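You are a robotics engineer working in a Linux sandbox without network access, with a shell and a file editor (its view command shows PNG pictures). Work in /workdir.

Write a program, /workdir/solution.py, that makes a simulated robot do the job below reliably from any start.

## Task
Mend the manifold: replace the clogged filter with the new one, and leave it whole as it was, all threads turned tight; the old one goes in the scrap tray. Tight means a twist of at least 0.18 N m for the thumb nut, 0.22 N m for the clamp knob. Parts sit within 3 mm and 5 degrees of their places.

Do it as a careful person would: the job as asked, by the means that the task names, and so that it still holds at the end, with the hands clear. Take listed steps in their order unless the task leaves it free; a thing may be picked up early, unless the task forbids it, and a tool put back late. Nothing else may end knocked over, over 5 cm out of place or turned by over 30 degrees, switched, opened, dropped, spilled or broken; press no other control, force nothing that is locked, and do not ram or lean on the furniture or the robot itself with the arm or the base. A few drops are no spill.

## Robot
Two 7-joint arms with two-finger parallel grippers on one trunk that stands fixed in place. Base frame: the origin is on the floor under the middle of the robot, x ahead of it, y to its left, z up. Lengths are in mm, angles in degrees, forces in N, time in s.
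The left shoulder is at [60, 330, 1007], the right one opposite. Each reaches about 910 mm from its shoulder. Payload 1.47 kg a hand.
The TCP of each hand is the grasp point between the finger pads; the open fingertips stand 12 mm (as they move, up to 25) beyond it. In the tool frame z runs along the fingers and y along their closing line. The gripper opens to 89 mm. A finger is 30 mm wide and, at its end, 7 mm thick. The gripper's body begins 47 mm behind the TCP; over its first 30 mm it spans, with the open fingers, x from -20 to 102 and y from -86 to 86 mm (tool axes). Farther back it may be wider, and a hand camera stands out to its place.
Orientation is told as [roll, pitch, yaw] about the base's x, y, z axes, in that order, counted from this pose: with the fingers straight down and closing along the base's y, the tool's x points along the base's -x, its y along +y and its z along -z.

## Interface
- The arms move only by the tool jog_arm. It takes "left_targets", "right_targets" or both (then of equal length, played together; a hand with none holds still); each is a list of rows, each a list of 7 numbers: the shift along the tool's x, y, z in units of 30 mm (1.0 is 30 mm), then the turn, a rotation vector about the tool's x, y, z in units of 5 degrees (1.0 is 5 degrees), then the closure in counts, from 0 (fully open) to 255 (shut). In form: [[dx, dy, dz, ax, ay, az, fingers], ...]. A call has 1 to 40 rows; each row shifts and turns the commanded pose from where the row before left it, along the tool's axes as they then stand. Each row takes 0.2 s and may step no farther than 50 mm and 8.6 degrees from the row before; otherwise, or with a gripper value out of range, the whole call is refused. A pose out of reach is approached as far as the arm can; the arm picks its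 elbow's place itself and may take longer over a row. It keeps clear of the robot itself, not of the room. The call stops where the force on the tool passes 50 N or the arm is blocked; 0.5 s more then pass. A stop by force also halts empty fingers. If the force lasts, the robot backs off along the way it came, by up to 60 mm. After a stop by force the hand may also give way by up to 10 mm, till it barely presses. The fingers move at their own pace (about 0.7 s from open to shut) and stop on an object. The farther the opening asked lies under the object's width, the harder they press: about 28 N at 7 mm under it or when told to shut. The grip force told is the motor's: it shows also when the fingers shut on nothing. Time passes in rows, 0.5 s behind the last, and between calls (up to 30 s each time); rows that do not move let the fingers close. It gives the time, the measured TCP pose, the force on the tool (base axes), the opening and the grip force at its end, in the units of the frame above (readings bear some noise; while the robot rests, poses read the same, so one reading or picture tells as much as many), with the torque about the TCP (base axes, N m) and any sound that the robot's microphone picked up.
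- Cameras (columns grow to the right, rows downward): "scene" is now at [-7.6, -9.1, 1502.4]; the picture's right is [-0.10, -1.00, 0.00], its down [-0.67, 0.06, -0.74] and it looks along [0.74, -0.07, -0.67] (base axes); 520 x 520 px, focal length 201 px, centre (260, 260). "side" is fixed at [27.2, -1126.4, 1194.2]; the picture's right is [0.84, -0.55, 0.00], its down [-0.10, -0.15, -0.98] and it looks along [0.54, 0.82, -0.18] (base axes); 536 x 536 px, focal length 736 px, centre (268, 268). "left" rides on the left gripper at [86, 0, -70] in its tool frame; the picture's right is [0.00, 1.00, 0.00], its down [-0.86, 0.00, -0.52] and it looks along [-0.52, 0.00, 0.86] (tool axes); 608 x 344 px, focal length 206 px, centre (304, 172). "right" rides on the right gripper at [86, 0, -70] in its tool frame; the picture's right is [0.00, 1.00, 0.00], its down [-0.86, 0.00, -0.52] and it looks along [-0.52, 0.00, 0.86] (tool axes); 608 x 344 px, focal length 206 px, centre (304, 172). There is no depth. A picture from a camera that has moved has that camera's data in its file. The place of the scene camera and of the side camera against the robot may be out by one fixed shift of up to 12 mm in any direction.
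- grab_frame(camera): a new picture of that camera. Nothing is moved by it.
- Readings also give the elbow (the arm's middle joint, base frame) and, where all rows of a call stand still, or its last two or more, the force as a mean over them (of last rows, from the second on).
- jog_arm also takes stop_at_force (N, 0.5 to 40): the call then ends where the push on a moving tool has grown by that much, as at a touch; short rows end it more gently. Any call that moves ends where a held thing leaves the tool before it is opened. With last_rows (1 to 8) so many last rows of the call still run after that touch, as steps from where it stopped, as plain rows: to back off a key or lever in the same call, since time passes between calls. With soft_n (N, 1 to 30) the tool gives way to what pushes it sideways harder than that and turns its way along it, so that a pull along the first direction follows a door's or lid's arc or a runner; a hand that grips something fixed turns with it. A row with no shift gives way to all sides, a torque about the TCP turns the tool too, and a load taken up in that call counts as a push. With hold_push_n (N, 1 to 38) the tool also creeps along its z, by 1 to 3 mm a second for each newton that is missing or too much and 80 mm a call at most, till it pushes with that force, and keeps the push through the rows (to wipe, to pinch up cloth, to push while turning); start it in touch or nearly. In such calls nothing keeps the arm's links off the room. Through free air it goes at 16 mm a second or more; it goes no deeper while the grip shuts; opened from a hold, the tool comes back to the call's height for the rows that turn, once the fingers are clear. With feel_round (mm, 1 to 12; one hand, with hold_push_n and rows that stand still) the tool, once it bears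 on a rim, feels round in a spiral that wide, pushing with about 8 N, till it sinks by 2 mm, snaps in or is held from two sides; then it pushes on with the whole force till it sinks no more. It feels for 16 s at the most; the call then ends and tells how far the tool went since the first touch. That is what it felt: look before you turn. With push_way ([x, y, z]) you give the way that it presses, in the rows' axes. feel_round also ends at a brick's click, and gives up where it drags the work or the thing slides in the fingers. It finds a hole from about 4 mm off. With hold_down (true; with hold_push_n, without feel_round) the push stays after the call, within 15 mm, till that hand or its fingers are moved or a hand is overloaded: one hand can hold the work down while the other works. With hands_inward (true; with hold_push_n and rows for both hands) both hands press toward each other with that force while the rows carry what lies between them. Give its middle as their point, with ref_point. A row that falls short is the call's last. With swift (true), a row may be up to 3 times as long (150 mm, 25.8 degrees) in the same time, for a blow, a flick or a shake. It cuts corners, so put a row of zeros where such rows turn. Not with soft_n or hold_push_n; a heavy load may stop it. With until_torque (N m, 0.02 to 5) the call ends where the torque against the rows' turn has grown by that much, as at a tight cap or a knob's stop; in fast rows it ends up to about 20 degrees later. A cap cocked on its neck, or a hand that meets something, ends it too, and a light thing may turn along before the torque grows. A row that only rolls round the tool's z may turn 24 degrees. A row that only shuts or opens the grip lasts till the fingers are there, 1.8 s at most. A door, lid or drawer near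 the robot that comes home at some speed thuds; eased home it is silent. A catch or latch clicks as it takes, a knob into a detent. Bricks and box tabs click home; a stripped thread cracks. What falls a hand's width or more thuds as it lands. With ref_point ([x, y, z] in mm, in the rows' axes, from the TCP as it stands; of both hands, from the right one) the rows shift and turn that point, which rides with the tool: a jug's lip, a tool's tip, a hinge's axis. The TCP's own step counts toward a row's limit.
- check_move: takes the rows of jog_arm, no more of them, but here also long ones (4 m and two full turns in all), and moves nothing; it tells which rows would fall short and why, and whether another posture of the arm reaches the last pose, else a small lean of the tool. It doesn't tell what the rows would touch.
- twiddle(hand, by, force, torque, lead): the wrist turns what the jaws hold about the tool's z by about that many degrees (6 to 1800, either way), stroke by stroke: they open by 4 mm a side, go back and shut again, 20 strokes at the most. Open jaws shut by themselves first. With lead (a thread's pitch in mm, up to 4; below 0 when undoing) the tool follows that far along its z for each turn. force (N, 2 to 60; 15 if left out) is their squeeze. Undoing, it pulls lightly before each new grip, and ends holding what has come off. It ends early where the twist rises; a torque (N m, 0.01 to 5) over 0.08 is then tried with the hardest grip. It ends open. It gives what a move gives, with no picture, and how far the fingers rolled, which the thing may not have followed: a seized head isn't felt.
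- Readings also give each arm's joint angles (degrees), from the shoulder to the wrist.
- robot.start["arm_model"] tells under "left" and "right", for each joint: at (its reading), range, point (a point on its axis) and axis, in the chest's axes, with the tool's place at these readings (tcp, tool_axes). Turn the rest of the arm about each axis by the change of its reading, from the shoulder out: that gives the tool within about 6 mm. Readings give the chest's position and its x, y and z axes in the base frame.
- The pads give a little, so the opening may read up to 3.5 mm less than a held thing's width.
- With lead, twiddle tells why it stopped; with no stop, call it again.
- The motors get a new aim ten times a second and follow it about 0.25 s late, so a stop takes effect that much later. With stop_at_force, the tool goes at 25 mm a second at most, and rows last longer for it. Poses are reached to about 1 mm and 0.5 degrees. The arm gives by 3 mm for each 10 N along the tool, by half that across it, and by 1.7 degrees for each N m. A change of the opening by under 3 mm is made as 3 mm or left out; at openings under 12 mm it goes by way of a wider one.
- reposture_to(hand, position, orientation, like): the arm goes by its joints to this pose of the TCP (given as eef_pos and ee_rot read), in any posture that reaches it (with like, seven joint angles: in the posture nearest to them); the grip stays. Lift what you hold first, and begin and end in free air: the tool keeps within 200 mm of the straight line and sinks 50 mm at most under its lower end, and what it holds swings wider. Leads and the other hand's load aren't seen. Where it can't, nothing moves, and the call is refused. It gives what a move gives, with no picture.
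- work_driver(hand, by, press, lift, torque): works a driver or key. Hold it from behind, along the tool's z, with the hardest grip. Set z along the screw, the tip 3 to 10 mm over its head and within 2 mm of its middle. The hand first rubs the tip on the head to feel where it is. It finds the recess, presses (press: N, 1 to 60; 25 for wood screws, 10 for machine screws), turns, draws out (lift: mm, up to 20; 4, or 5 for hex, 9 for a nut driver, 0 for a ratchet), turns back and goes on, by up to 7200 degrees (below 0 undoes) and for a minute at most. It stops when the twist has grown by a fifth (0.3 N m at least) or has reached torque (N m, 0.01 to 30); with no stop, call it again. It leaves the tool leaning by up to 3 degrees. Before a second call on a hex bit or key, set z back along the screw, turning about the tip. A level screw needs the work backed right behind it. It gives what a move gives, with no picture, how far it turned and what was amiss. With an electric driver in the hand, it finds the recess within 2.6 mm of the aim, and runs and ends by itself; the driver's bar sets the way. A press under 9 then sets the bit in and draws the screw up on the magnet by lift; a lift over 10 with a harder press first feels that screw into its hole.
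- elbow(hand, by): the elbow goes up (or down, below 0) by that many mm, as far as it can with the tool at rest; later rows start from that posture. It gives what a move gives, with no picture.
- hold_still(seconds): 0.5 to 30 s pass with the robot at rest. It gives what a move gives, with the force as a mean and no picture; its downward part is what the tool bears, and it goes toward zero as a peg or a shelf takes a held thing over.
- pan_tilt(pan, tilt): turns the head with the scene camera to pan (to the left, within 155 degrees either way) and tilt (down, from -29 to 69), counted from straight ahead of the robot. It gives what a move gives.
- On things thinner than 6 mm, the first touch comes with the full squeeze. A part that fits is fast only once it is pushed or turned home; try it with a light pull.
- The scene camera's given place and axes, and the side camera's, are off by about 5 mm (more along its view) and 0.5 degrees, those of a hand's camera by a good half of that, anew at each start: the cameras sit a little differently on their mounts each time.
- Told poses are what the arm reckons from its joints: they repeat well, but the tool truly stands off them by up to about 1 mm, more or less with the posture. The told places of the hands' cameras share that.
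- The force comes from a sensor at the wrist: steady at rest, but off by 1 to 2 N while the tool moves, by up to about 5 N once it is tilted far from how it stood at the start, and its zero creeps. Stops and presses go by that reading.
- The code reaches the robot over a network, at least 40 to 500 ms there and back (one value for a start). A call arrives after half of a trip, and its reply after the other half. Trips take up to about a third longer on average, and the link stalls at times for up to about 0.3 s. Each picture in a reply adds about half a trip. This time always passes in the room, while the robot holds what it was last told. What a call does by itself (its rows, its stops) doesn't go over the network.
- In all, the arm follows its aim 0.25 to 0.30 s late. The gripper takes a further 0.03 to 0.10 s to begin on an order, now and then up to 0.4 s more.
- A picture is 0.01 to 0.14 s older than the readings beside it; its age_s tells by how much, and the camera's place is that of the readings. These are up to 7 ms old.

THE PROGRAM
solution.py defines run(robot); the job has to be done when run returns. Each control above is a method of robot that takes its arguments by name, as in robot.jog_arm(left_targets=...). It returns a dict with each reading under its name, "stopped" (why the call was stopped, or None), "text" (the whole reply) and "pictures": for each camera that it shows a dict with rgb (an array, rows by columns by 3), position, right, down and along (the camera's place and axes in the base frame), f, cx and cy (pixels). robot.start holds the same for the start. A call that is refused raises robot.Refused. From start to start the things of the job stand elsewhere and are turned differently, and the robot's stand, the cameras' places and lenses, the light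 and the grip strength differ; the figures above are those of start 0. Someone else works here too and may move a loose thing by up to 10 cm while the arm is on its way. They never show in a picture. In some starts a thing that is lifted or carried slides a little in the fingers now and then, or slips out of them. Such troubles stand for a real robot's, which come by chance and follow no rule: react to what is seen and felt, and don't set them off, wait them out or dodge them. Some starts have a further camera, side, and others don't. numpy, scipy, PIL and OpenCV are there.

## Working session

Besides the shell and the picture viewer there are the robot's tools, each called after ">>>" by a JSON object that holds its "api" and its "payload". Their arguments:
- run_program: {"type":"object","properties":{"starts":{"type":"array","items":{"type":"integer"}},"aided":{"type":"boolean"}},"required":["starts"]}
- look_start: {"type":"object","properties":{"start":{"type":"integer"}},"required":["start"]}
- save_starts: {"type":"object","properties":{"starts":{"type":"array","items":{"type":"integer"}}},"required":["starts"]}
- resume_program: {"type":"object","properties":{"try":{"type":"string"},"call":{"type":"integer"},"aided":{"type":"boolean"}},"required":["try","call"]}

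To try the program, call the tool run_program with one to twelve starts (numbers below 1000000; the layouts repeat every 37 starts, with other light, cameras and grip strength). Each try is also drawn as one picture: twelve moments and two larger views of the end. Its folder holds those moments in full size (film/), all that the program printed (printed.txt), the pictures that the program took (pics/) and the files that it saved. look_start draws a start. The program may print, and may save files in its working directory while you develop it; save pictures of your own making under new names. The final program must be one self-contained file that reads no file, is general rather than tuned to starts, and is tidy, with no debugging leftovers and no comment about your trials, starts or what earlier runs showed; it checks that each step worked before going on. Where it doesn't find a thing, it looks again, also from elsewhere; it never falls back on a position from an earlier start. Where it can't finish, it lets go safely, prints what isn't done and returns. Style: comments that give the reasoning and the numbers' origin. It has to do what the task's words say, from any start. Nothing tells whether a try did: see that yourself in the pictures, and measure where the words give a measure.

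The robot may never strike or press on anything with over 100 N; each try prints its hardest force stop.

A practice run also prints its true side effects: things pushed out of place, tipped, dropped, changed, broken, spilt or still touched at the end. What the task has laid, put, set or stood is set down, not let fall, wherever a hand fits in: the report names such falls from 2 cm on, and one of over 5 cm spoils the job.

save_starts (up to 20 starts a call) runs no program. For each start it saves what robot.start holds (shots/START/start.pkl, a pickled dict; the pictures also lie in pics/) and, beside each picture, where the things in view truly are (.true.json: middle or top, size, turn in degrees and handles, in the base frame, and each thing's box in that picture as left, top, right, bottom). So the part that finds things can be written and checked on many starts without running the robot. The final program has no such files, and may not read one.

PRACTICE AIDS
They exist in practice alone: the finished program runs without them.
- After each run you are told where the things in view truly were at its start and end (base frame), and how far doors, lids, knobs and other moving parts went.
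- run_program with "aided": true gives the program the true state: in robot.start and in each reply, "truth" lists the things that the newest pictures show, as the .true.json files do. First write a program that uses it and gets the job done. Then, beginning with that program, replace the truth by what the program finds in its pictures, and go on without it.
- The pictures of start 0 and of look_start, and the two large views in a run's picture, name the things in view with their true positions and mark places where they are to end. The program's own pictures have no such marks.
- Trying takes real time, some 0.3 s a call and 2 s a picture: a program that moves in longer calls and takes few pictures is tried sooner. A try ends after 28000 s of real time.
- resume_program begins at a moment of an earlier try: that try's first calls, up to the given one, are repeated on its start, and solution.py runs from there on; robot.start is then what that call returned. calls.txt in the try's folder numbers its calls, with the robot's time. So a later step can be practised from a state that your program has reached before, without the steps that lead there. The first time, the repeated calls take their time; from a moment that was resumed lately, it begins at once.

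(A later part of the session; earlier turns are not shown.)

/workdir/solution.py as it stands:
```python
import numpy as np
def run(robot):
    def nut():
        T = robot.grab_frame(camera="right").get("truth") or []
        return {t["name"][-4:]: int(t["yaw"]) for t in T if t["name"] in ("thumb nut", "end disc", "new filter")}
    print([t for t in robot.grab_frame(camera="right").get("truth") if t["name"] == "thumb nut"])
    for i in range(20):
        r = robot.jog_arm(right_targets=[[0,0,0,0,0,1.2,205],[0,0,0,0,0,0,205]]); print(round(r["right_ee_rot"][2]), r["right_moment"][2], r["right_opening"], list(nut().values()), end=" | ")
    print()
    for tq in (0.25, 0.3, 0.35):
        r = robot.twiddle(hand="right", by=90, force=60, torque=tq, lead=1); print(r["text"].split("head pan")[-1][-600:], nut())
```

```bash
cd /workdir; for s in 0 19 22; do echo == $s; grep "calibrate = " runs/016_start$s/trace.txt | head -1 | cut -c1-100; awk '/bring\(thumb nut,fn,fn/{c=1} /bring\(filter bowl,fn,fn/{c=0} c' runs/016_start$s/trace.txt | awk '/> thread_on/{d=1} d' | grep "touch=\|until\|STOP\|SOUND\|bound" | sed 's/go(right,([^)]*)//' | cut -c1-175 | head -16; done
```

```text
== 0
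   52.2 #31   < calibrate = None post [689.82 -99.60 739.23] cam [2.53 -0.41 0.30 0.09 0.07 0.15]
  611.9 #339    ,pace=1.00,touch=5,bound=True) = False err [0.00 0.00 0.00] z 885.7 yaw -25 F [0.10 -0.30 1.50] M -0.010 w 26.0 g 27.9
  616.0 #340     roll(right,-270.00,-1.75,23.90,until_torque=0.10) = True err [-0.10 -0.30 0.95] z 884.9 yaw -295 F [0.10 -0.80 0.90] M 0.000 w 26.0 g 27.3
  626.0 #345     roll(right,-270.00,-1.75,23.90,until_torque=0.10) = True err [0.28 -0.30 1.32] z 884.9 yaw -295 F [-1.20 -2.60 0.90] M -0.020 w 26.0 g 22.6
  627.1 #346      ,bound=True) = True err [0.28 -0.30 -4.00] z 884.9 yaw -295 F [3.10 -0.80 -6.60] M -0.020 w 26.0 g 22.4
  629.0 #347      ,bound=True) = True err [0.28 -0.30 0.00] z 884.9 yaw -295 F [-0.30 -2.40 -0.80] M 0.000 w 26.0 g 23.0
  640.5 #352     roll(right,-270.00,-0.75,23.90,until_torque=0.10) = True err [-0.12 -0.40 0.27] z 884.1 yaw -295 F [-1.00 -3.00 1.20] M 0.010 w 26.0 g 27.6
  651.8 #357     roll(right,-270.00,-0.75,23.90,until_torque=0.10) = True err [-0.42 -0.30 -0.08] z 883.0 yaw -295 F [0.30 -0.20 1.70] M -0.010 w 26.0 g 22.0
  662.7 #362     roll(right,-270.00,-0.75,23.90,until_torque=0.10) = True err [-0.22 -0.40 -0.83] z 881.5 yaw -295 F [-1.30 -0.10 3.60] M -0.020 w 25.6 g 27.8
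  672.9 #367     roll(right,-270.00,-0.75,23.90,until_torque=0.10) = True err [-0.12 -0.20 -1.78] z 879.8 yaw -295 F [0.10 -0.50 0.80] M -0.010 w 25.6 g 23.3
  688.5 #372     roll(right,-270.00,-0.75,8,until_torque=0.10) = True err [0.18 -0.40 -1.13] z 879.7 yaw -295 F [0.10 -0.10 -0.70] M -0.020 w 25.6 g 27.7
  704.3 #377     roll(right,-270.00,-0.75,8,until_torque=0.10) = False err [0.00 0.00 0.00] z 880.5 yaw -250 F [-1.00 -0.80 1.20] M -0.090 w 25.6 g 27.5
== 19
   52.0 #31   < calibrate = None post [690.02 -149.97 740.44] cam [-2.56 -2.21 -8.19 0.01 -0.21 0.38
  610.8 #341    ,pace=1.00,touch=5,bound=True) = False err [0.00 0.00 0.00] z 890.8 yaw -29 F [-0.20 0.30 0.50] M 0.010 w 25.2 g 27.4
  612.0 #342    ,bound=True) = True err [-0.20 0.00 1.00] z 894.3 yaw -29 F [-0.30 0.10 -1.00] M -0.010 w 25.2 g 27.4
  615.8 #345    ,pace=1.00,touch=5,bound=True) = False err [0.00 0.00 0.00] z 891.0 yaw -29 F [-0.10 0.30 -0.10] M 0.000 w 25.2 g 27.2
  619.9 #346     roll(right,-270.00,-1.75,23.90,until_torque=0.10) = True err [0.10 -0.10 1.05] z 890.3 yaw -299 F [-0.10 1.20 0.10] M -0.020 w 25.2 g 27.9
  630.4 #351     roll(right,-270.00,-1.75,23.90,until_torque=0.10) = True err [0.18 0.17 2.22] z 887.0 yaw -299 F [0.50 3.00 2.20] M 0.010 w 25.2 g 27.5
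  631.5 #352      ,bound=True) = True err [0.18 0.27 -4.00] z 887.0 yaw -299 F [3.90 2.90 -5.50] M 0.020 w 25.2 g 27.9
  632.5 #353      ,bound=True) = True err [0.18 0.27 0.00] z 887.0 yaw -299 F [0.70 1.70 0.00] M -0.030 w 25.2 g 27.1
  643.5 #358     roll(right,-270.00,-0.75,23.90,until_torque=0.10) = True err [-0.12 -0.13 1.07] z 886.1 yaw -299 F [-0.30 0.30 2.80] M 0.030 w 25.2 g 27.5
  654.0 #363     roll(right,-270.00,-0.75,23.90,until_torque=0.10) = True err [0.18 0.17 0.42] z 884.7 yaw -299 F [-0.30 0.30 2.80] M -0.020 w 25.2 g 27.8
  664.5 #368     roll(right,-270.00,-0.75,23.90,until_torque=0.10) = True err [0.08 -0.03 -0.63] z 882.9 yaw -299 F [-0.50 -0.20 -0.10] M -0.030 w 25.2 g 27.2
  675.7 #373     roll(right,-270.00,-0.75,23.90,until_torque=0.10) = True err [-0.02 -0.43 -0.98] z 881.8 yaw -299 F [0.20 0.20 0.30] M -0.030 w 25.2 g 27.4
  690.4 #378     roll(right,-270.00,-0.75,8,until_torque=0.10) = True err [-0.02 -0.33 -0.73] z 881.3 yaw -299 F [-1.20 -2.30 0.10] M 0.000 w 25.2 g 27.5
  704.8 #383     roll(right,-270.00,-0.75,8,until_torque=0.10) = False err [0.00 0.00 0.00] z 881.5 yaw -245 F [-1.30 0.30 0.10] M -0.080 w 25.2 g 27.3
== 22
   49.5 #31   < calibrate = None post [639.92 -149.37 741.52] cam [-2.00 0.90 2.27 0.29 0.17 0.01]
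  580.6 #333    ,pace=1.00,touch=5,bound=True) = False err [0.00 0.00 0.00] z 888.9 yaw -28 F [0.00 -0.10 0.30] M -0.010 w 25.2 g 27.2
  584.3 #334     roll(right,-270.00,-1.75,23.90,until_torque=0.10) = True err [-0.10 -0.20 0.65] z 887.8 yaw -298 F [0.30 -0.50 0.60] M 0.000 w 25.2 g 27.4
  594.3 #339     roll(right,-270.00,-1.75,23.90,until_torque=0.10) = True err [-0.02 -0.53 0.93] z 886.8 yaw -298 F [-1.70 -2.20 0.50] M 0.010 w 25.2 g 27.2
  595.3 #340      ,bound=True) = True err [-0.12 -0.53 -4.00] z 886.8 yaw -298 F [3.90 0.40 -7.80] M -0.020 w 25.2 g 27.5
  597.1 #341      ,bound=True) = True err [-0.02 -0.53 0.00] z 886.8 yaw -298 F [1.00 0.10 0.10] M -0.030 w 25.2 g 27.6
  608.3 #346     roll(right,-270.00,-0.75,23.90,until_torque=0.10) = True err [0.18 -0.23 0.88] z 887.0 yaw -298 F [-0.10 -0.10 0.40] M -0.030 w 25.2 g 27.3
  619.8 #351     roll(right,-270.00,-0.75,23.90,until_torque=0.10) = True err [-0.22 -0.43 0.53] z 885.9 yaw -298 F [-1.20 -2.00 0.60] M 0.010 w 25.2 g 27.3
  630.3 #356     roll(right,-270.00,-0.75,23.90,until_torque=0.10) = True err [0.08 -0.43 -0.22] z 884.4 yaw -298 F [0.20 -0.20 2.50] M 0.000 w 25.2 g 27.2
  640.5 #361     roll(right,-270.00,-0.75,23.90,until_torque=0.10) = True err [0.28 -0.43 -0.57] z 883.3 yaw -298 F [0.30 0.10 0.50] M -0.040 w 25.2 g 27.8
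  655.9 #366     roll(right,-270.00,-0.75,8,until_torque=0.10) = True err [0.28 -0.03 -0.42] z 882.7 yaw -298 F [0.90 0.70 -1.90] M -0.040 w 25.2 g 27.7
  672.5 #371     roll(right,-270.00,-0.75,8,until_torque=0.10) = False err [0.00 0.00 0.00] z 882.9 yaw -286 F [-0.20 0.30 0.60] M -0.070 w 25.2 g 27.5
  743.6 #437     roll(right,-109.50,-0.30,8,until_torque=0.10) = False err [0.00 0.00 0.00] z 882.9 yaw -191 F [0.90 -0.30 0.50] M -0.140 w 25.2 g 27.8
```

```bash
cd /workdir; ls; ls src dev; wc -l src/*.py; cat dev/build.sh; cat dev/hook.py
```

```text
dev
pics
runs
shots
solution.py
src
src_v1
start0
dev:
build.sh
c.png
cal1.py
cal2.py
cal3.py
drop.py
e1.py
e2.py
fit.py
held.py
hook.py
lib0.py
lv.py
m.png
mont.py
prof.py
sheet.py
sol.py
sv.py
t.py
t1.py
t2.py
t3.py
t4.py
tab.py

src:
a_head.py
b_vision.py
c_hand.py
d_bench.py
e_scout.py
f_job.py
  134 src/a_head.py
  288 src/b_vision.py
  263 src/c_hand.py
  153 src/d_bench.py
  211 src/e_scout.py
  409 src/f_job.py
 1458 total
#!/bin/bash
cd /workdir
cat src/*.py > dev/sol.py
if [ "$1" = final ]; then cp dev/sol.py solution.py; else cat dev/sol.py dev/hook.py $1 > solution.py; fi
python3 -c "exec(open('solution.py').read())" && wc -l dev/sol.py


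# ======== development tracing ========
import pickle as _pk, traceback as _tb, time as _time
_T = {"t": 0.0, "truth": None, "stack": [], "n": 0, "known": {}}
_LOG, _VIEWS = [], []
def _fmt(x):
    if isinstance(x, Part): return x.name
    if isinstance(x, Hand): return x.name
    if isinstance(x, View): return f"view{x.index}"
    if isinstance(x, (float, np.floating)): return f"{x:.2f}"
    if isinstance(x, np.ndarray): return "[" + " ".join(f"{v:.2f}" for v in x.ravel()[:6]) + "]"
    if isinstance(x, (tuple, list)): return "(" + ",".join(_fmt(v) for v in x[:6]) + ")"
    if callable(x): return "fn"
    return str(x)
def _log(s): _LOG.append(f"{_T['t']:7.1f} #{_T['n']:<4d}" + " " * len(_T["stack"]) + s)
class _Robot:
    def __init__(s, r): s.r = r; s.start = r.start; s.Refused = r.Refused
    def __getattr__(s, k):
        def call(**a):
            rep = getattr(s.r, k)(**a); _T["n"] += 1
            _T["t"] = rep.get("time_s", _T["t"])
            for _h in ("left", "right"): _T[_h] = rep.get(_h + "_finger_force")
            if k == "grab_frame":
                _T["pic"] = rep["pictures"][a["camera"]]; _T["truth"] = rep.get("truth")
                for t in rep.get("truth") or []:
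                    c = np.array(t.get("centre", t.get("top"))); o = _T["known"].get(t["name"])
                    if o is None or np.abs(o[0] - c).max() > 0.5 or o[1] != t.get("tilt"): _log(f"  TRUTH {t['name']} {c.tolist()} tilt {t.get('tilt')}")
                    _T["known"][t["name"]] = c, t.get("tilt")
            if rep.get("stopped") and "as much as was asked" not in rep["stopped"] and "amount asked" not in rep["stopped"]: _log(f"  STOP {rep.get('stopped')}")
            for ln in rep.get("text", "").split("\n"):
                if any(w in ln.lower() for w in ("sound", "heard", "thud", "crack", "click", "microph")): _log("  SOUND " + ln[:200])
            return rep
        return call
def _wrap(owner, name, after=None):
    f = getattr(owner, name)
    def g(*a, **k):
        head = name + "(" + ",".join([_fmt(x) for x in a if not isinstance(x, Job)] + [f"{q}={_fmt(v)}" for q, v in k.items()]) + ")"
        if owner is not Hand: _log("> " + head)
        _T["stack"].append(name + ":" + "/".join(x.name for x in a if isinstance(x, Part)))
        try: r = f(*a, **k)
        except Exception as e:
            _T["stack"].pop(); _log(f"! {head} {type(e).__name__} {e}"); raise
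        _T["stack"].pop()
        extra = after(*a) if after else ""
        if owner is Hand or r is not None or extra: _log(("< " + name if owner is not Hand else head) + f" = {_fmt(r)} {extra}")
        return r
    setattr(owner, name, g)
def _state(h, *a): return f"err {_fmt(h.p - h.pose.p)} z {h.p[2]:.1f} yaw {h.pose.yaw:.0f} F {_fmt(h.force)} M {h.twist:.3f} w {h.opening} g {_T.get(h.name)}"
for _n in ("go", "roll", "grip"): _wrap(Hand, _n, _state)
for _n in [n for n in vars(Job) if not n.startswith("_") and n not in ("suits_post", "suits_tray", "rise_over_post", "pose_to_put", "steps", "seen_in_hand")]: _wrap(Job, _n)
for _n in ("sight", "examine"): _wrap(Scout, _n)
_wrap(Scout, "locate", lambda j, p: f"{'stack' if p in j.bench.stack else 'loose'} middle {_fmt(middle(p, j.bench.place_of(p)))} axis {_fmt(j.bench.place_of(p).axis)}")
_wrap(Scout, "calibrate", lambda j, h: f"post {_fmt(j.bench.post)} cam {_fmt(h.camera_error)}")
_wrap(Scout, "survey", lambda j: f"post {_fmt(j.bench.post)} tray {_fmt(j.bench.tray)} leaflet {_fmt(j.bench.leaflet)} edge {_fmt(j.bench.edge)}")
_fit = fit
def fit(views, part, centre, span, level):
    _T["quiet"] = True
    try: r = _fit(views, part, centre, span, level)
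    finally: _T["quiet"] = False
    _log(f"  fit {_fmt(views)} {part.name} from {_fmt(centre)}: {r[0]:.2f} middle {_fmt(middle(part, r[1]))} axis {_fmt(r[1].axis)}")
    return r
_init = View.__init__
def _vinit(s, picture, hand):
    _init(s, picture, hand); s.index = len(_VIEWS)
    _VIEWS.append(dict(pic=picture, p=hand.p, R=hand.R, hand=hand.name, opening=hand.opening, at=hand.camera_at, axes=hand.camera_axes, err=hand.camera_error.copy(),
                       truth=_T["truth"], stack=list(_T["stack"]), held=hand.held and (hand.held.part.name, hand.held.foot, hand.held.lean), t=_T["t"], call=_T["n"], matches=[],
                       post=None if _T["job"].bench is None else _T["job"].bench.post.copy()))
    _log(f"view{s.index} {hand.name}")
View.__init__ = _vinit
_match = match
def match(view, part, place, span, directions=LEVEL):
    r = _match(view, part, place, span, directions)
    if _T.get("quiet"): return r
    _VIEWS[view.index]["matches"].append((part.name, tuple(place), span, directions, r[0], tuple(r[1])))
    if (r[0] > 0.45 and (span != 8 or _T["stack"][-1].split(":")[0] not in ("check_grip", "park") or np.linalg.norm(r[1].foot - place.foot) > 6)) or len(directions) == 1 or _T["stack"][-1].startswith("measure"): _log(f"  match view{view.index} {part.name} {r[0]:.2f} at {_fmt(r[1].foot)} axis {_fmt(r[1].axis)} moved {_fmt(r[1].foot - place.foot)}")
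    return r
_jinit = Job.__init__
def _ji(s, robot): _T["job"] = s; _jinit(s, robot)
Job.__init__ = _ji
_run = run
def run(robot):
    t0 = _time.process_time()
    try: _run(_Robot(robot))
    except Exception: print(_tb.format_exc()[-900:])
    finally:
        open("trace.txt", "w").write("\n".join(_LOG) + "\n"); _pk.dump(_VIEWS, open("views.pkl", "wb"))
        print(f"t {_T['t']} calls {_T['n']} views {len(_VIEWS)} cpu {_time.process_time() - t0:.0f}")
```

```bash
cd /workdir; cat src/a_head.py src/b_vision.py
```

```text
"""Mend the manifold: take its stack off the post, swap the filter, build it up again.

The stack is, from the top: clamp knob, fiber washer, bowl, thumb nut, end disc, filter.
Everything is found with the hand cameras and confirmed by touch or by a second look.
A part that has been moved or has slipped from the fingers is searched for and stood up again.
Lengths are in mm, angles in degrees, forces in N and torques in N m.
"""
from collections import namedtuple
from itertools import product

import cv2
import numpy as np
from scipy.optimize import least_squares
from scipy.spatial.transform import Rotation

UP = np.array([0.0, 0.0, 1.0])


class Trouble(Exception):
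    """A step has failed and cannot be made good."""


class Mishap(Trouble):
    """A move has gone wrong, but the step may be tried again."""


class Dropped(Trouble):
    """The carried part has left the fingers."""

    def __init__(self, hand, part, place):
        super().__init__(f"the {part.name} slipped from the fingers")
        self.hand, self.part, self.place = hand, part, place


# ---------------------------------------------------------------------------------------
# The parts. All are round, so a few measures taken from close pictures describe them.
#   seat:    height of the foot above the bench when the part is in its place
#   bite:    how far below its top the fingertips take it (flat parts: all but 0.5 mm)
#   rests:   the tilts at which it can lie on a level surface
#   rims:    its visible circles, as (radius, height, end face +1/-1/0, lies on the wall)
#   patches: its coloured rings, as (radius, height, end face or 0 for the wall, colour);
#            the first one's colour is what the part is searched for by
#   wall:    heights between which it has its full radius
Part = namedtuple("Part", "name radius height seat bite rests rims patches wall")


def ring(name, radius, bore, height, seat, bite, colour, band=None):
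    """A part that is alike at both ends; band is the height of its coloured end rings."""
    rims = [(r, h, face, r == radius) for r in (radius, bore)
            for h, face in ((height, 1), (0, -1))]
    patches = [((radius + bore) / 2, h, face, colour) for h, face in ((height, 1), (0, -1))]
    if band:
        rims += [(radius, band, 0, True), (radius, height - band, 0, True)]
    inset = (band or height) / 2
    patches += [(radius, inset, 0, colour), (radius, height - inset, 0, colour)]
    return Part(name, radius, height, seat, bite, (0, 90), tuple(rims), tuple(patches), (0, height))


KNOB = Part("clamp knob", 19, 25, 142, 15, (0, 52, 90, 180),
            ((19, 25, 1, True), (19, 14, -1, True), (2.2, 25, 1, False), (8, 0, -1, False)),
            ((12, 25, 1, "black"), (0.6, 25, 1, "brass"), (19, 20, 0, "black"),
             (14, 14, -1, "black")), (14, 25))
BOWL = Part("filter bowl", 25.5, 94, 44, 32, (0, 90, 180),
            ((22.5, 94, 1, False), (3.1, 94, 1, False), (25.5, 90.5, 0, True),
             (25.5, 61, 0, True), (25.5, 30, 0, True), (25.5, 0, -1, True)),
            ((25.5, 38, 0, "green"), (25.5, 53, 0, "green"), (1, 94, 1, "black")), (0, 90))
WASHER = ring("fiber washer", 11, 3.3, 4, 138, 3.5, "red")
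NUT = ring("thumb nut", 13, 5.2, 11, 114, 9, "brass")
DISC = ring("end disc", 16, 5.4, 6, 108, 5.5, "black")
OLD_FILTER = ring("clogged filter", 14, 10.4, 60, 48, 20, "beige", band=5)
NEW_FILTER = ring("new filter", 14, 10.4, 60, 48, 20, "blue", band=5)

COVERS = (KNOB, WASHER, BOWL, NUT, DISC)        # what lies over the filter, from the top
STACK_TOP = KNOB.seat + KNOB.height
ROD_TOP = 155           # tip of the post above the bench
THREAD = 6              # both threads run this far from their first turn to their seat
TIGHT = {NUT: 0.18, KNOB: 0.22}     # the twists that the task asks for
TRAY_SIZE = (150, 110)
TRAY_RIM, TRAY_FLOOR = 30, 4

# Where a part is: the middle of its foot, and the direction from there to its top.
Place = namedtuple("Place", "foot axis")


def unit(vector):
    return vector / np.linalg.norm(vector, axis=-1, keepdims=True)


def heading(angle):
    """The level direction at this angle from the base's x."""
    return np.array([np.cos(np.radians(angle)), np.sin(np.radians(angle)), 0.0])


def leaning(tilt, toward):
    """The direction that is tilted from the vertical by so much, toward this heading."""
    return np.cos(np.radians(tilt)) * UP + np.sin(np.radians(tilt)) * heading(toward)


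def apart(a, b):
    """Distance of two points as seen from above."""
    return np.hypot(a[..., 0] - b[..., 0], a[..., 1] - b[..., 1])


def middle(part, place):
    return place.foot + place.axis * part.height / 2


def centred(part, point, axis):
    """The place of a part whose middle is at this point."""
    return Place(point - axis * part.height / 2, axis)


def lowest(part, place):
    """The level of the part's lowest point."""
    return place.foot[2] + min(height * place.axis[2] - radius * np.hypot(*place.axis[:2])
                               for radius, height, _, _ in part.rims)


def stands(place):
    return place.axis[2] > 0.9999


def landing(part):
    """The height at which a part that is let down the post comes to rest."""
    return part.seat + THREAD * (part in TIGHT)


def is_tall(part):
    return part.height > 2 * part.radius


def is_reversible(part):
    return 180 not in part.rests

# ---------------------------------------------------------------------------------------
# Seeing

def ramp(value, low, high):
    return np.clip((value - low) / (high - low), 0, 1)


def sample(image, pixels):
    """The image's values at a table of (column, row) places; 0 outside the picture."""
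    return cv2.remap(image, np.float32(pixels), None, cv2.INTER_LINEAR)


class View:
    """A picture of a hand camera, with the edge and colour maps that parts are matched to."""

    def __init__(self, picture, hand):
        self.f = picture["f"]
        self.centre = np.array([picture["cx"], picture["cy"]]) - 0.5
        self.hand, self.p, self.R = hand, hand.p, hand.R
        self.mount(hand.camera_error)
        self.free = self.outside_gripper(picture["rgb"].shape[:2], hand.opening)

        # The commonest hue is the bench's grey; dividing by it cancels light and colour cast.
        rgb = cv2.GaussianBlur(picture["rgb"].astype(np.float32), (0, 0), 0.7)
        usual = rgb[(self.free > 0) & (rgb.min(2) > 35)][::7]
        for _ in range(3):
            off = np.linalg.norm(unit(usual) - unit(np.median(usual, axis=0)), axis=1)
            usual = usual[off <= np.percentile(off, 70)]
        rgb /= np.median(usual, axis=0)
        self.rgb = rgb
        # Logarithms make edges and hues the same in light and shade; the 0.1 hides grain.
        log = np.log(rgb + 0.1)
        dx = cv2.Sobel(log, cv2.CV_32F, 1, 0, ksize=1) / 2
        dy = cv2.Sobel(log, cv2.CV_32F, 0, 1, ksize=1) / 2
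        xx, xy, yy = (dx * dx).sum(2), (dx * dy).sum(2), (dy * dy).sum(2)
        self.gradients = np.dstack([xx + yy, xx - yy, 2 * xy])

        red, blue = log[..., 0] - log[..., 1], log[..., 2] - log[..., 1]
        self.grey = rgb.mean(2)
        around = cv2.blur(self.grey * self.free, (81, 81)) / (cv2.blur(self.free, (81, 81)) + 1e-3)
        self.colours = {
            "red": ramp(red, 0.3, 0.55),
            "brass": ramp(-blue, 0.25, 0.5) * ramp(red, 0, 0.1) * ramp(-red, -0.6, -0.45),
            "beige": ramp(red - blue, 0.12, 0.25) * ramp(blue, -0.65, -0.45) * ramp(-red, -0.35, -0.25),
            "green": ramp(-blue, 0.12, 0.22) * ramp(-red, -0.12, -0.06),
            "blue": ramp(blue - red, 0.25, 0.55),
            "black": ramp(-self.grey / np.maximum(around, 0.5), -0.85, -0.65)
            * ramp(-np.hypot(red, blue), -0.35, -0.2),
        }

    def mount(self, error):
        """Place the camera, given its shift and turn (six numbers) from the told mount."""
        axes = self.R @ self.hand.camera_axes
        self.eye = self.p + self.R @ self.hand.camera_at + axes @ error[:3]
        self.axes = axes @ Rotation.from_rotvec(error[3:], degrees=True).as_matrix()

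    def project(self, points):
        seen = (points - self.eye) @ self.axes
        return seen[..., :2] / np.maximum(seen[..., 2:], 1) * self.f + self.centre

    def scale(self, point):
        """Pixels to the millimetre at this point."""
        return self.f / max((point - self.eye) @ self.axes[:, 2], 50)

    def outside_gripper(self, shape, opening):
        """1 where the picture shows the room, 0 on the fingers and the palm (4 mm to spare)."""
        free = np.ones(shape, np.float32)
        inner, tip = opening / 2, fingertip(opening)
        finger = ((inner - 2, tip + 3), (inner + 10, tip + 3), (inner - 2, -25), (inner + 20, -15))
        linkage = ((inner, -15), (inner + 20, -15), (inner / 2 + 52, -45), (5, -45))
        for side in (1, -1):
            for piece in (finger, linkage):
                corners = np.array([[x, side * y, z] for x in (-17, 17) for y, z in piece])
                outline = self.project(self.p + corners @ self.R.T).astype(np.int32)
                cv2.fillConvexPoly(free, cv2.convexHull(outline), 0)
        free[-35:] = 0
        return free

    def from_above(self, image, xs, ys, z):
        """The image laid onto the level plane z, with rows along xs and columns along ys."""
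        grid = np.stack([*np.meshgrid(xs, ys, indexing="ij"), np.full((len(xs), len(ys)), z)], -1)
        return sample(image, self.project(grid))


class Shape:
    """Points on the edges and patches of a part that one view can see at a given place."""

    def __init__(self, view, part, place):
        self.view = view
        foot, axis = place
        across = unit(np.cross(axis, view.eye - foot + [0.01, 0.02, 0]))
        turn = np.linspace(0, 2 * np.pi, 32, endpoint=False)[:, None]
        outward = np.cos(turn) * across + np.sin(turn) * np.cross(axis, across)

        def circle(radius, height, face, wall):
            points = foot + height * axis + radius * outward
            to_eye = unit(view.eye - points)
            seen = (face * to_eye @ axis > 0.15) | (wall & ((to_eye * outward).sum(1) > 0.15))
            return points[seen], np.cross(axis, outward[seen])

        edges = [circle(*rim) for rim in part.rims]
        # The wall's two outlines lie where the sight lines graze it.
        toward = np.cross(across, axis)
        graze = min(part.radius / max((view.eye - foot) @ toward, 1e-3), 1)
        if graze < 1:
            heights = np.arange(part.wall[0] + 2, part.wall[1], 6)[:, None]
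            for side in (1, -1):
                out = graze * toward + side * np.sqrt(1 - graze ** 2) * across
                edges.append((foot + part.radius * out + heights * axis, np.tile(axis, (len(heights), 1))))
        self.points, along = (np.concatenate(column) for column in zip(*edges))
        run = view.project(self.points + 0.1 * along) - view.project(self.points)
        normal = np.arctan2(run[:, 0], -run[:, 1])
        self.cos, self.sin = np.cos(2 * normal), np.sin(2 * normal)
        self.patches = [(circle(r, h, face, face == 0)[0][::2], colour)
                        for r, h, face, colour in part.patches]

    def edges(self, shifts):
        """For each shift and edge point: the squared gradient, and the part of it that lies
        across the edge less the part that lies along it."""
        pixels = self.view.project(self.points + shifts[:, None])
        total, straight, slanted = np.moveaxis(sample(self.view.gradients, pixels), 2, 0)
        return total, straight * self.cos + slanted * self.sin

    def likeness(self, shifts):
        """0 to 1: edges run the right way, whatever their contrast, and the colours agree."""
        total, across = self.edges(shifts)
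        outline = (across / (total + 0.03 ** 2)).mean(1)      # 0.03 a pixel is mere grain
        colours = [sample(self.view.colours[colour], self.view.project(points + shifts[:, None]))
                   for points, colour in self.patches if len(points)]
        return np.sqrt(np.maximum(outline, 0) * (np.hstack(colours).mean(1) if colours else 0))

    def sharpness(self, shifts):
        """Peaks where the model's edges lie exactly on the picture's."""
        total, across = self.edges(shifts)
        return np.sqrt(np.maximum(total + across, 0) / 2).mean(1)


def lattice(directions, span, step):
    """All shifts of up to span along one or two directions."""
    ticks = np.arange(-np.ceil(span / step), np.ceil(span / step) + 1) * step
    return np.stack(np.meshgrid(*[ticks] * len(directions)), -1).reshape(-1, len(directions)) @ directions


LEVEL = np.eye(3)[:2]
SEEN = 0.55             # likeness from which a part counts as seen


def likeliest(results):
    """The best of these (likeness, place) pairs."""
    return max(results, key=lambda result: result[0], default=(0, None))


def match(view, part, place, span, directions=LEVEL):
    """Slide the part about this place until it fits the picture; gives (likeness, place)."""
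    pixel = 1 / view.scale(middle(part, place))
    shifts = lattice(directions, span, 1.3 * pixel)
    foot = place.foot + shifts[Shape(view, part, place).likeness(shifts).argmax()]
    shape = Shape(view, part, Place(foot, place.axis))
    shifts = lattice(directions, 1.5 * pixel, 0.15 * pixel)
    shift = shifts[shape.sharpness(shifts).argmax()]
    return shape.likeness(shift[None])[0], Place(foot + shift, place.axis)


def fit(views, part, centre, span, level):
    """Find how a part lies, any way round, within span of centre; gives (likeness, place).
    The first view gives its direction, and a second one, if there is one, its distance."""
    first = views[0]

    def settle(centre, axis, span, depth):
        ray = unit(centre - first.eye)
        side = unit(np.cross(ray, first.axes[:, 1]))
        across = np.array([side, np.cross(ray, side)])
        likeness, place = match(first, part, centred(part, centre, axis), span, across)
        for view in views[1:]:
            other, place = match(view, part, place, depth, unit(middle(part, place) - first.eye)[None])
            likeness = np.sqrt(likeness * other)
        return likeness, place

    def refine(centre, axis):
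        result = settle(centre, axis, 8, 8)
        for step in (12, 12, 6, 6, 3):
            centre, axis = middle(part, result[1]), result[1].axis
            frame = Rotation.align_vectors([axis], [UP])[0]
            axes = [axis] + [frame.apply(leaning(step, toward)) for toward in range(0, 360, 60)]
            result = likeliest(settle(centre, axis, 2, 3) for axis in axes)
        return result

    # Try all directions, 15 to 25 degrees apart, and refine the best with either end on top.
    ends = (1,) if is_reversible(part) else (1, -1)
    axes = [leaning(tilt, toward) for tilt, count in ((0, 1), (25, 10), (52, 19), (90, 24))
            for toward in np.arange(count) * 360 / count]
    _, rough = likeliest(settle(centre, end * axis, span, 45) for axis in axes for end in ends)
    likeness, place = likeliest(refine(middle(part, rough), end * rough.axis) for end in ends)

    # Tilt and distance are seen poorly, so a way of resting on a level surface, and then one
    # on the bench at this level, is preferred if it fits nearly as well.
    axis = -place.axis if is_reversible(part) and place.axis[2] < 0 else place.axis
    toward = np.degrees(np.arctan2(axis[1], axis[0]))
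    axis = max((leaning(tilt, toward) for tilt in part.rests), key=lambda rest: rest @ axis)
    resting = settle(middle(part, place), axis, 3, 3)
    ray = middle(part, resting[1]) - first.eye
    foot = resting[1].foot + ray / ray[2] * (level - lowest(part, resting[1]))
    matches = [match(view, part, Place(foot, axis), 2) for view in views]
    on_bench = np.prod([m[0] for m in matches]) ** (1 / len(views)), matches[0][1]
    return next(result for result in (on_bench, resting, (likeness, place)) if result[0] > likeness - 0.08)


def spots_of(view, part, xs, ys, z, allowed=lambda spot: True):
    """The most marked spots of the part's colour and size on the plane z, where allowed."""
    seen = view.from_above(view.colours[part.patches[0][3]] * view.free, xs, ys, z)
    size = part.radius / (xs[1] - xs[0])
    spot = cv2.GaussianBlur(seen, (0, 0), 0.6 * size) - cv2.GaussianBlur(seen, (0, 0), 1.6 * size)
    peak = (spot == cv2.dilate(spot, np.ones((2 * int(size) + 1,) * 2))) & (spot > 0.05)
    rows, columns = np.nonzero(peak)
    points = [np.array([xs[rows[k]], ys[columns[k]], z]) for k in np.argsort(-spot[peak])]
    return [point for point in points if allowed(point)][:6]


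def bench_height(views):
    """The level at which the bench's stains and scratches coincide in two views from above."""
    xs, ys = np.arange(450, 950, 4.0), np.arange(-380, 380, 4.0)
    marks = [np.clip(cv2.GaussianBlur(v.grey, (0, 0), 1.5) - cv2.GaussianBlur(v.grey, (0, 0), 4),
                     -0.01, 0.01) * cv2.erode(v.free, np.ones((15, 15))) for v in views]

    def agreement(z):
        a, b = (v.from_above(m, xs, ys, z) for v, m in zip(views, marks))
        # Lines that run from one camera to the other coincide at any level: take them out.
        a, b = (m - m.mean(1, keepdims=True) * (m != 0) for m in (a, b))
        # The cameras are not calibrated yet and may disagree by 8 mm in x.
        return max((np.roll(a, k, 0) * b).sum() for k in range(-2, 3)) / np.sqrt(
            (a * a).sum() * (b * b).sum() + 1e-12)

    return max(np.arange(600, 900, 4.0), key=agreement)


def strongest_line(evidence, xs, ys, length):
    """The stretch of this length, within 25 degrees of the y axis, with the most evidence.
    Gives its middle and the level normal that points away from the robot."""
    step = ys[1] - ys[0]
    rows, columns = np.indices(evidence.shape)
    best = -np.inf
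    for slope in np.tan(np.radians(np.arange(-25, 25.1, 0.5))):
        sheared = sample(evidence, np.dstack([columns, rows + slope * ys[columns] / step]))
        summed = cv2.blur(sheared, (int(length / step), 1), borderType=cv2.BORDER_CONSTANT)
        if summed.max() > best:
            best = summed.max()
            i, j = np.unravel_index(summed.argmax(), summed.shape)
            line = np.array([xs[i] + slope * ys[j], ys[j], 0]), unit(np.array([1, -slope, 0]))
    return line


def find_tray(views, xs, ys, level):
    """The middle of the red tray, or None. What is hidden counts neither for nor against."""
    step = xs[1] - xs[0]
    votes = sum(v.from_above((2 * v.colours["red"] - 1) * v.free, xs, ys, level + TRAY_RIM / 2)
                for v in views)
    u, w = np.meshgrid(*[np.arange(-96, 97, step)] * 2, indexing="ij")
    best, found = 0.3, None       # at least three tenths of it must show
    for angle in np.radians(np.arange(0, 180, 10)):
        box = ((abs(u * np.cos(angle) + w * np.sin(angle)) < TRAY_SIZE[0] / 2)
               & (abs(w * np.cos(angle) - u * np.sin(angle)) < TRAY_SIZE[1] / 2))
        cover = cv2.filter2D(votes, -1, np.float32(box / box.sum()), borderType=cv2.BORDER_CONSTANT)
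        if cover.max() > best:
            best = cover.max()
            i, j = np.nonzero(cover > 0.97 * best)
            found = np.array([xs[i].mean(), ys[j].mean(), level + TRAY_FLOOR])
    return found



def find_leaflet(views, post, ys):
    """The leaflet's foot is a step from grey to white behind the manifold."""
    xs = np.arange(post[0] + 70, post[0] + 500, 3.0)
    step = 0
    for view in views:
        light, shown = (view.from_above(m, xs, ys, post[2]) for m in (np.log(view.grey + 0.1), view.free))
        step += np.clip(light[6:] - light[:-6], -0.2, 0.2) * (shown[6:] * shown[:-6] > 0.99)
    return strongest_line(np.float32(step), xs[3:-3], ys, 420)


def find_edge(views, post, ys):
    """The bench's front edge is a thin line of bare wood before the manifold."""
    xs = np.arange(post[0] - 400, post[0] - 40, 3.0)
    wood = sum(view.from_above(np.clip(view.rgb[..., 0] - view.rgb[..., 2], 0, 0.4) * view.free,
                               xs, ys, post[2]) for view in views)
    return strongest_line(wood - cv2.blur(wood, (1, 11)), xs, ys, 900)
```

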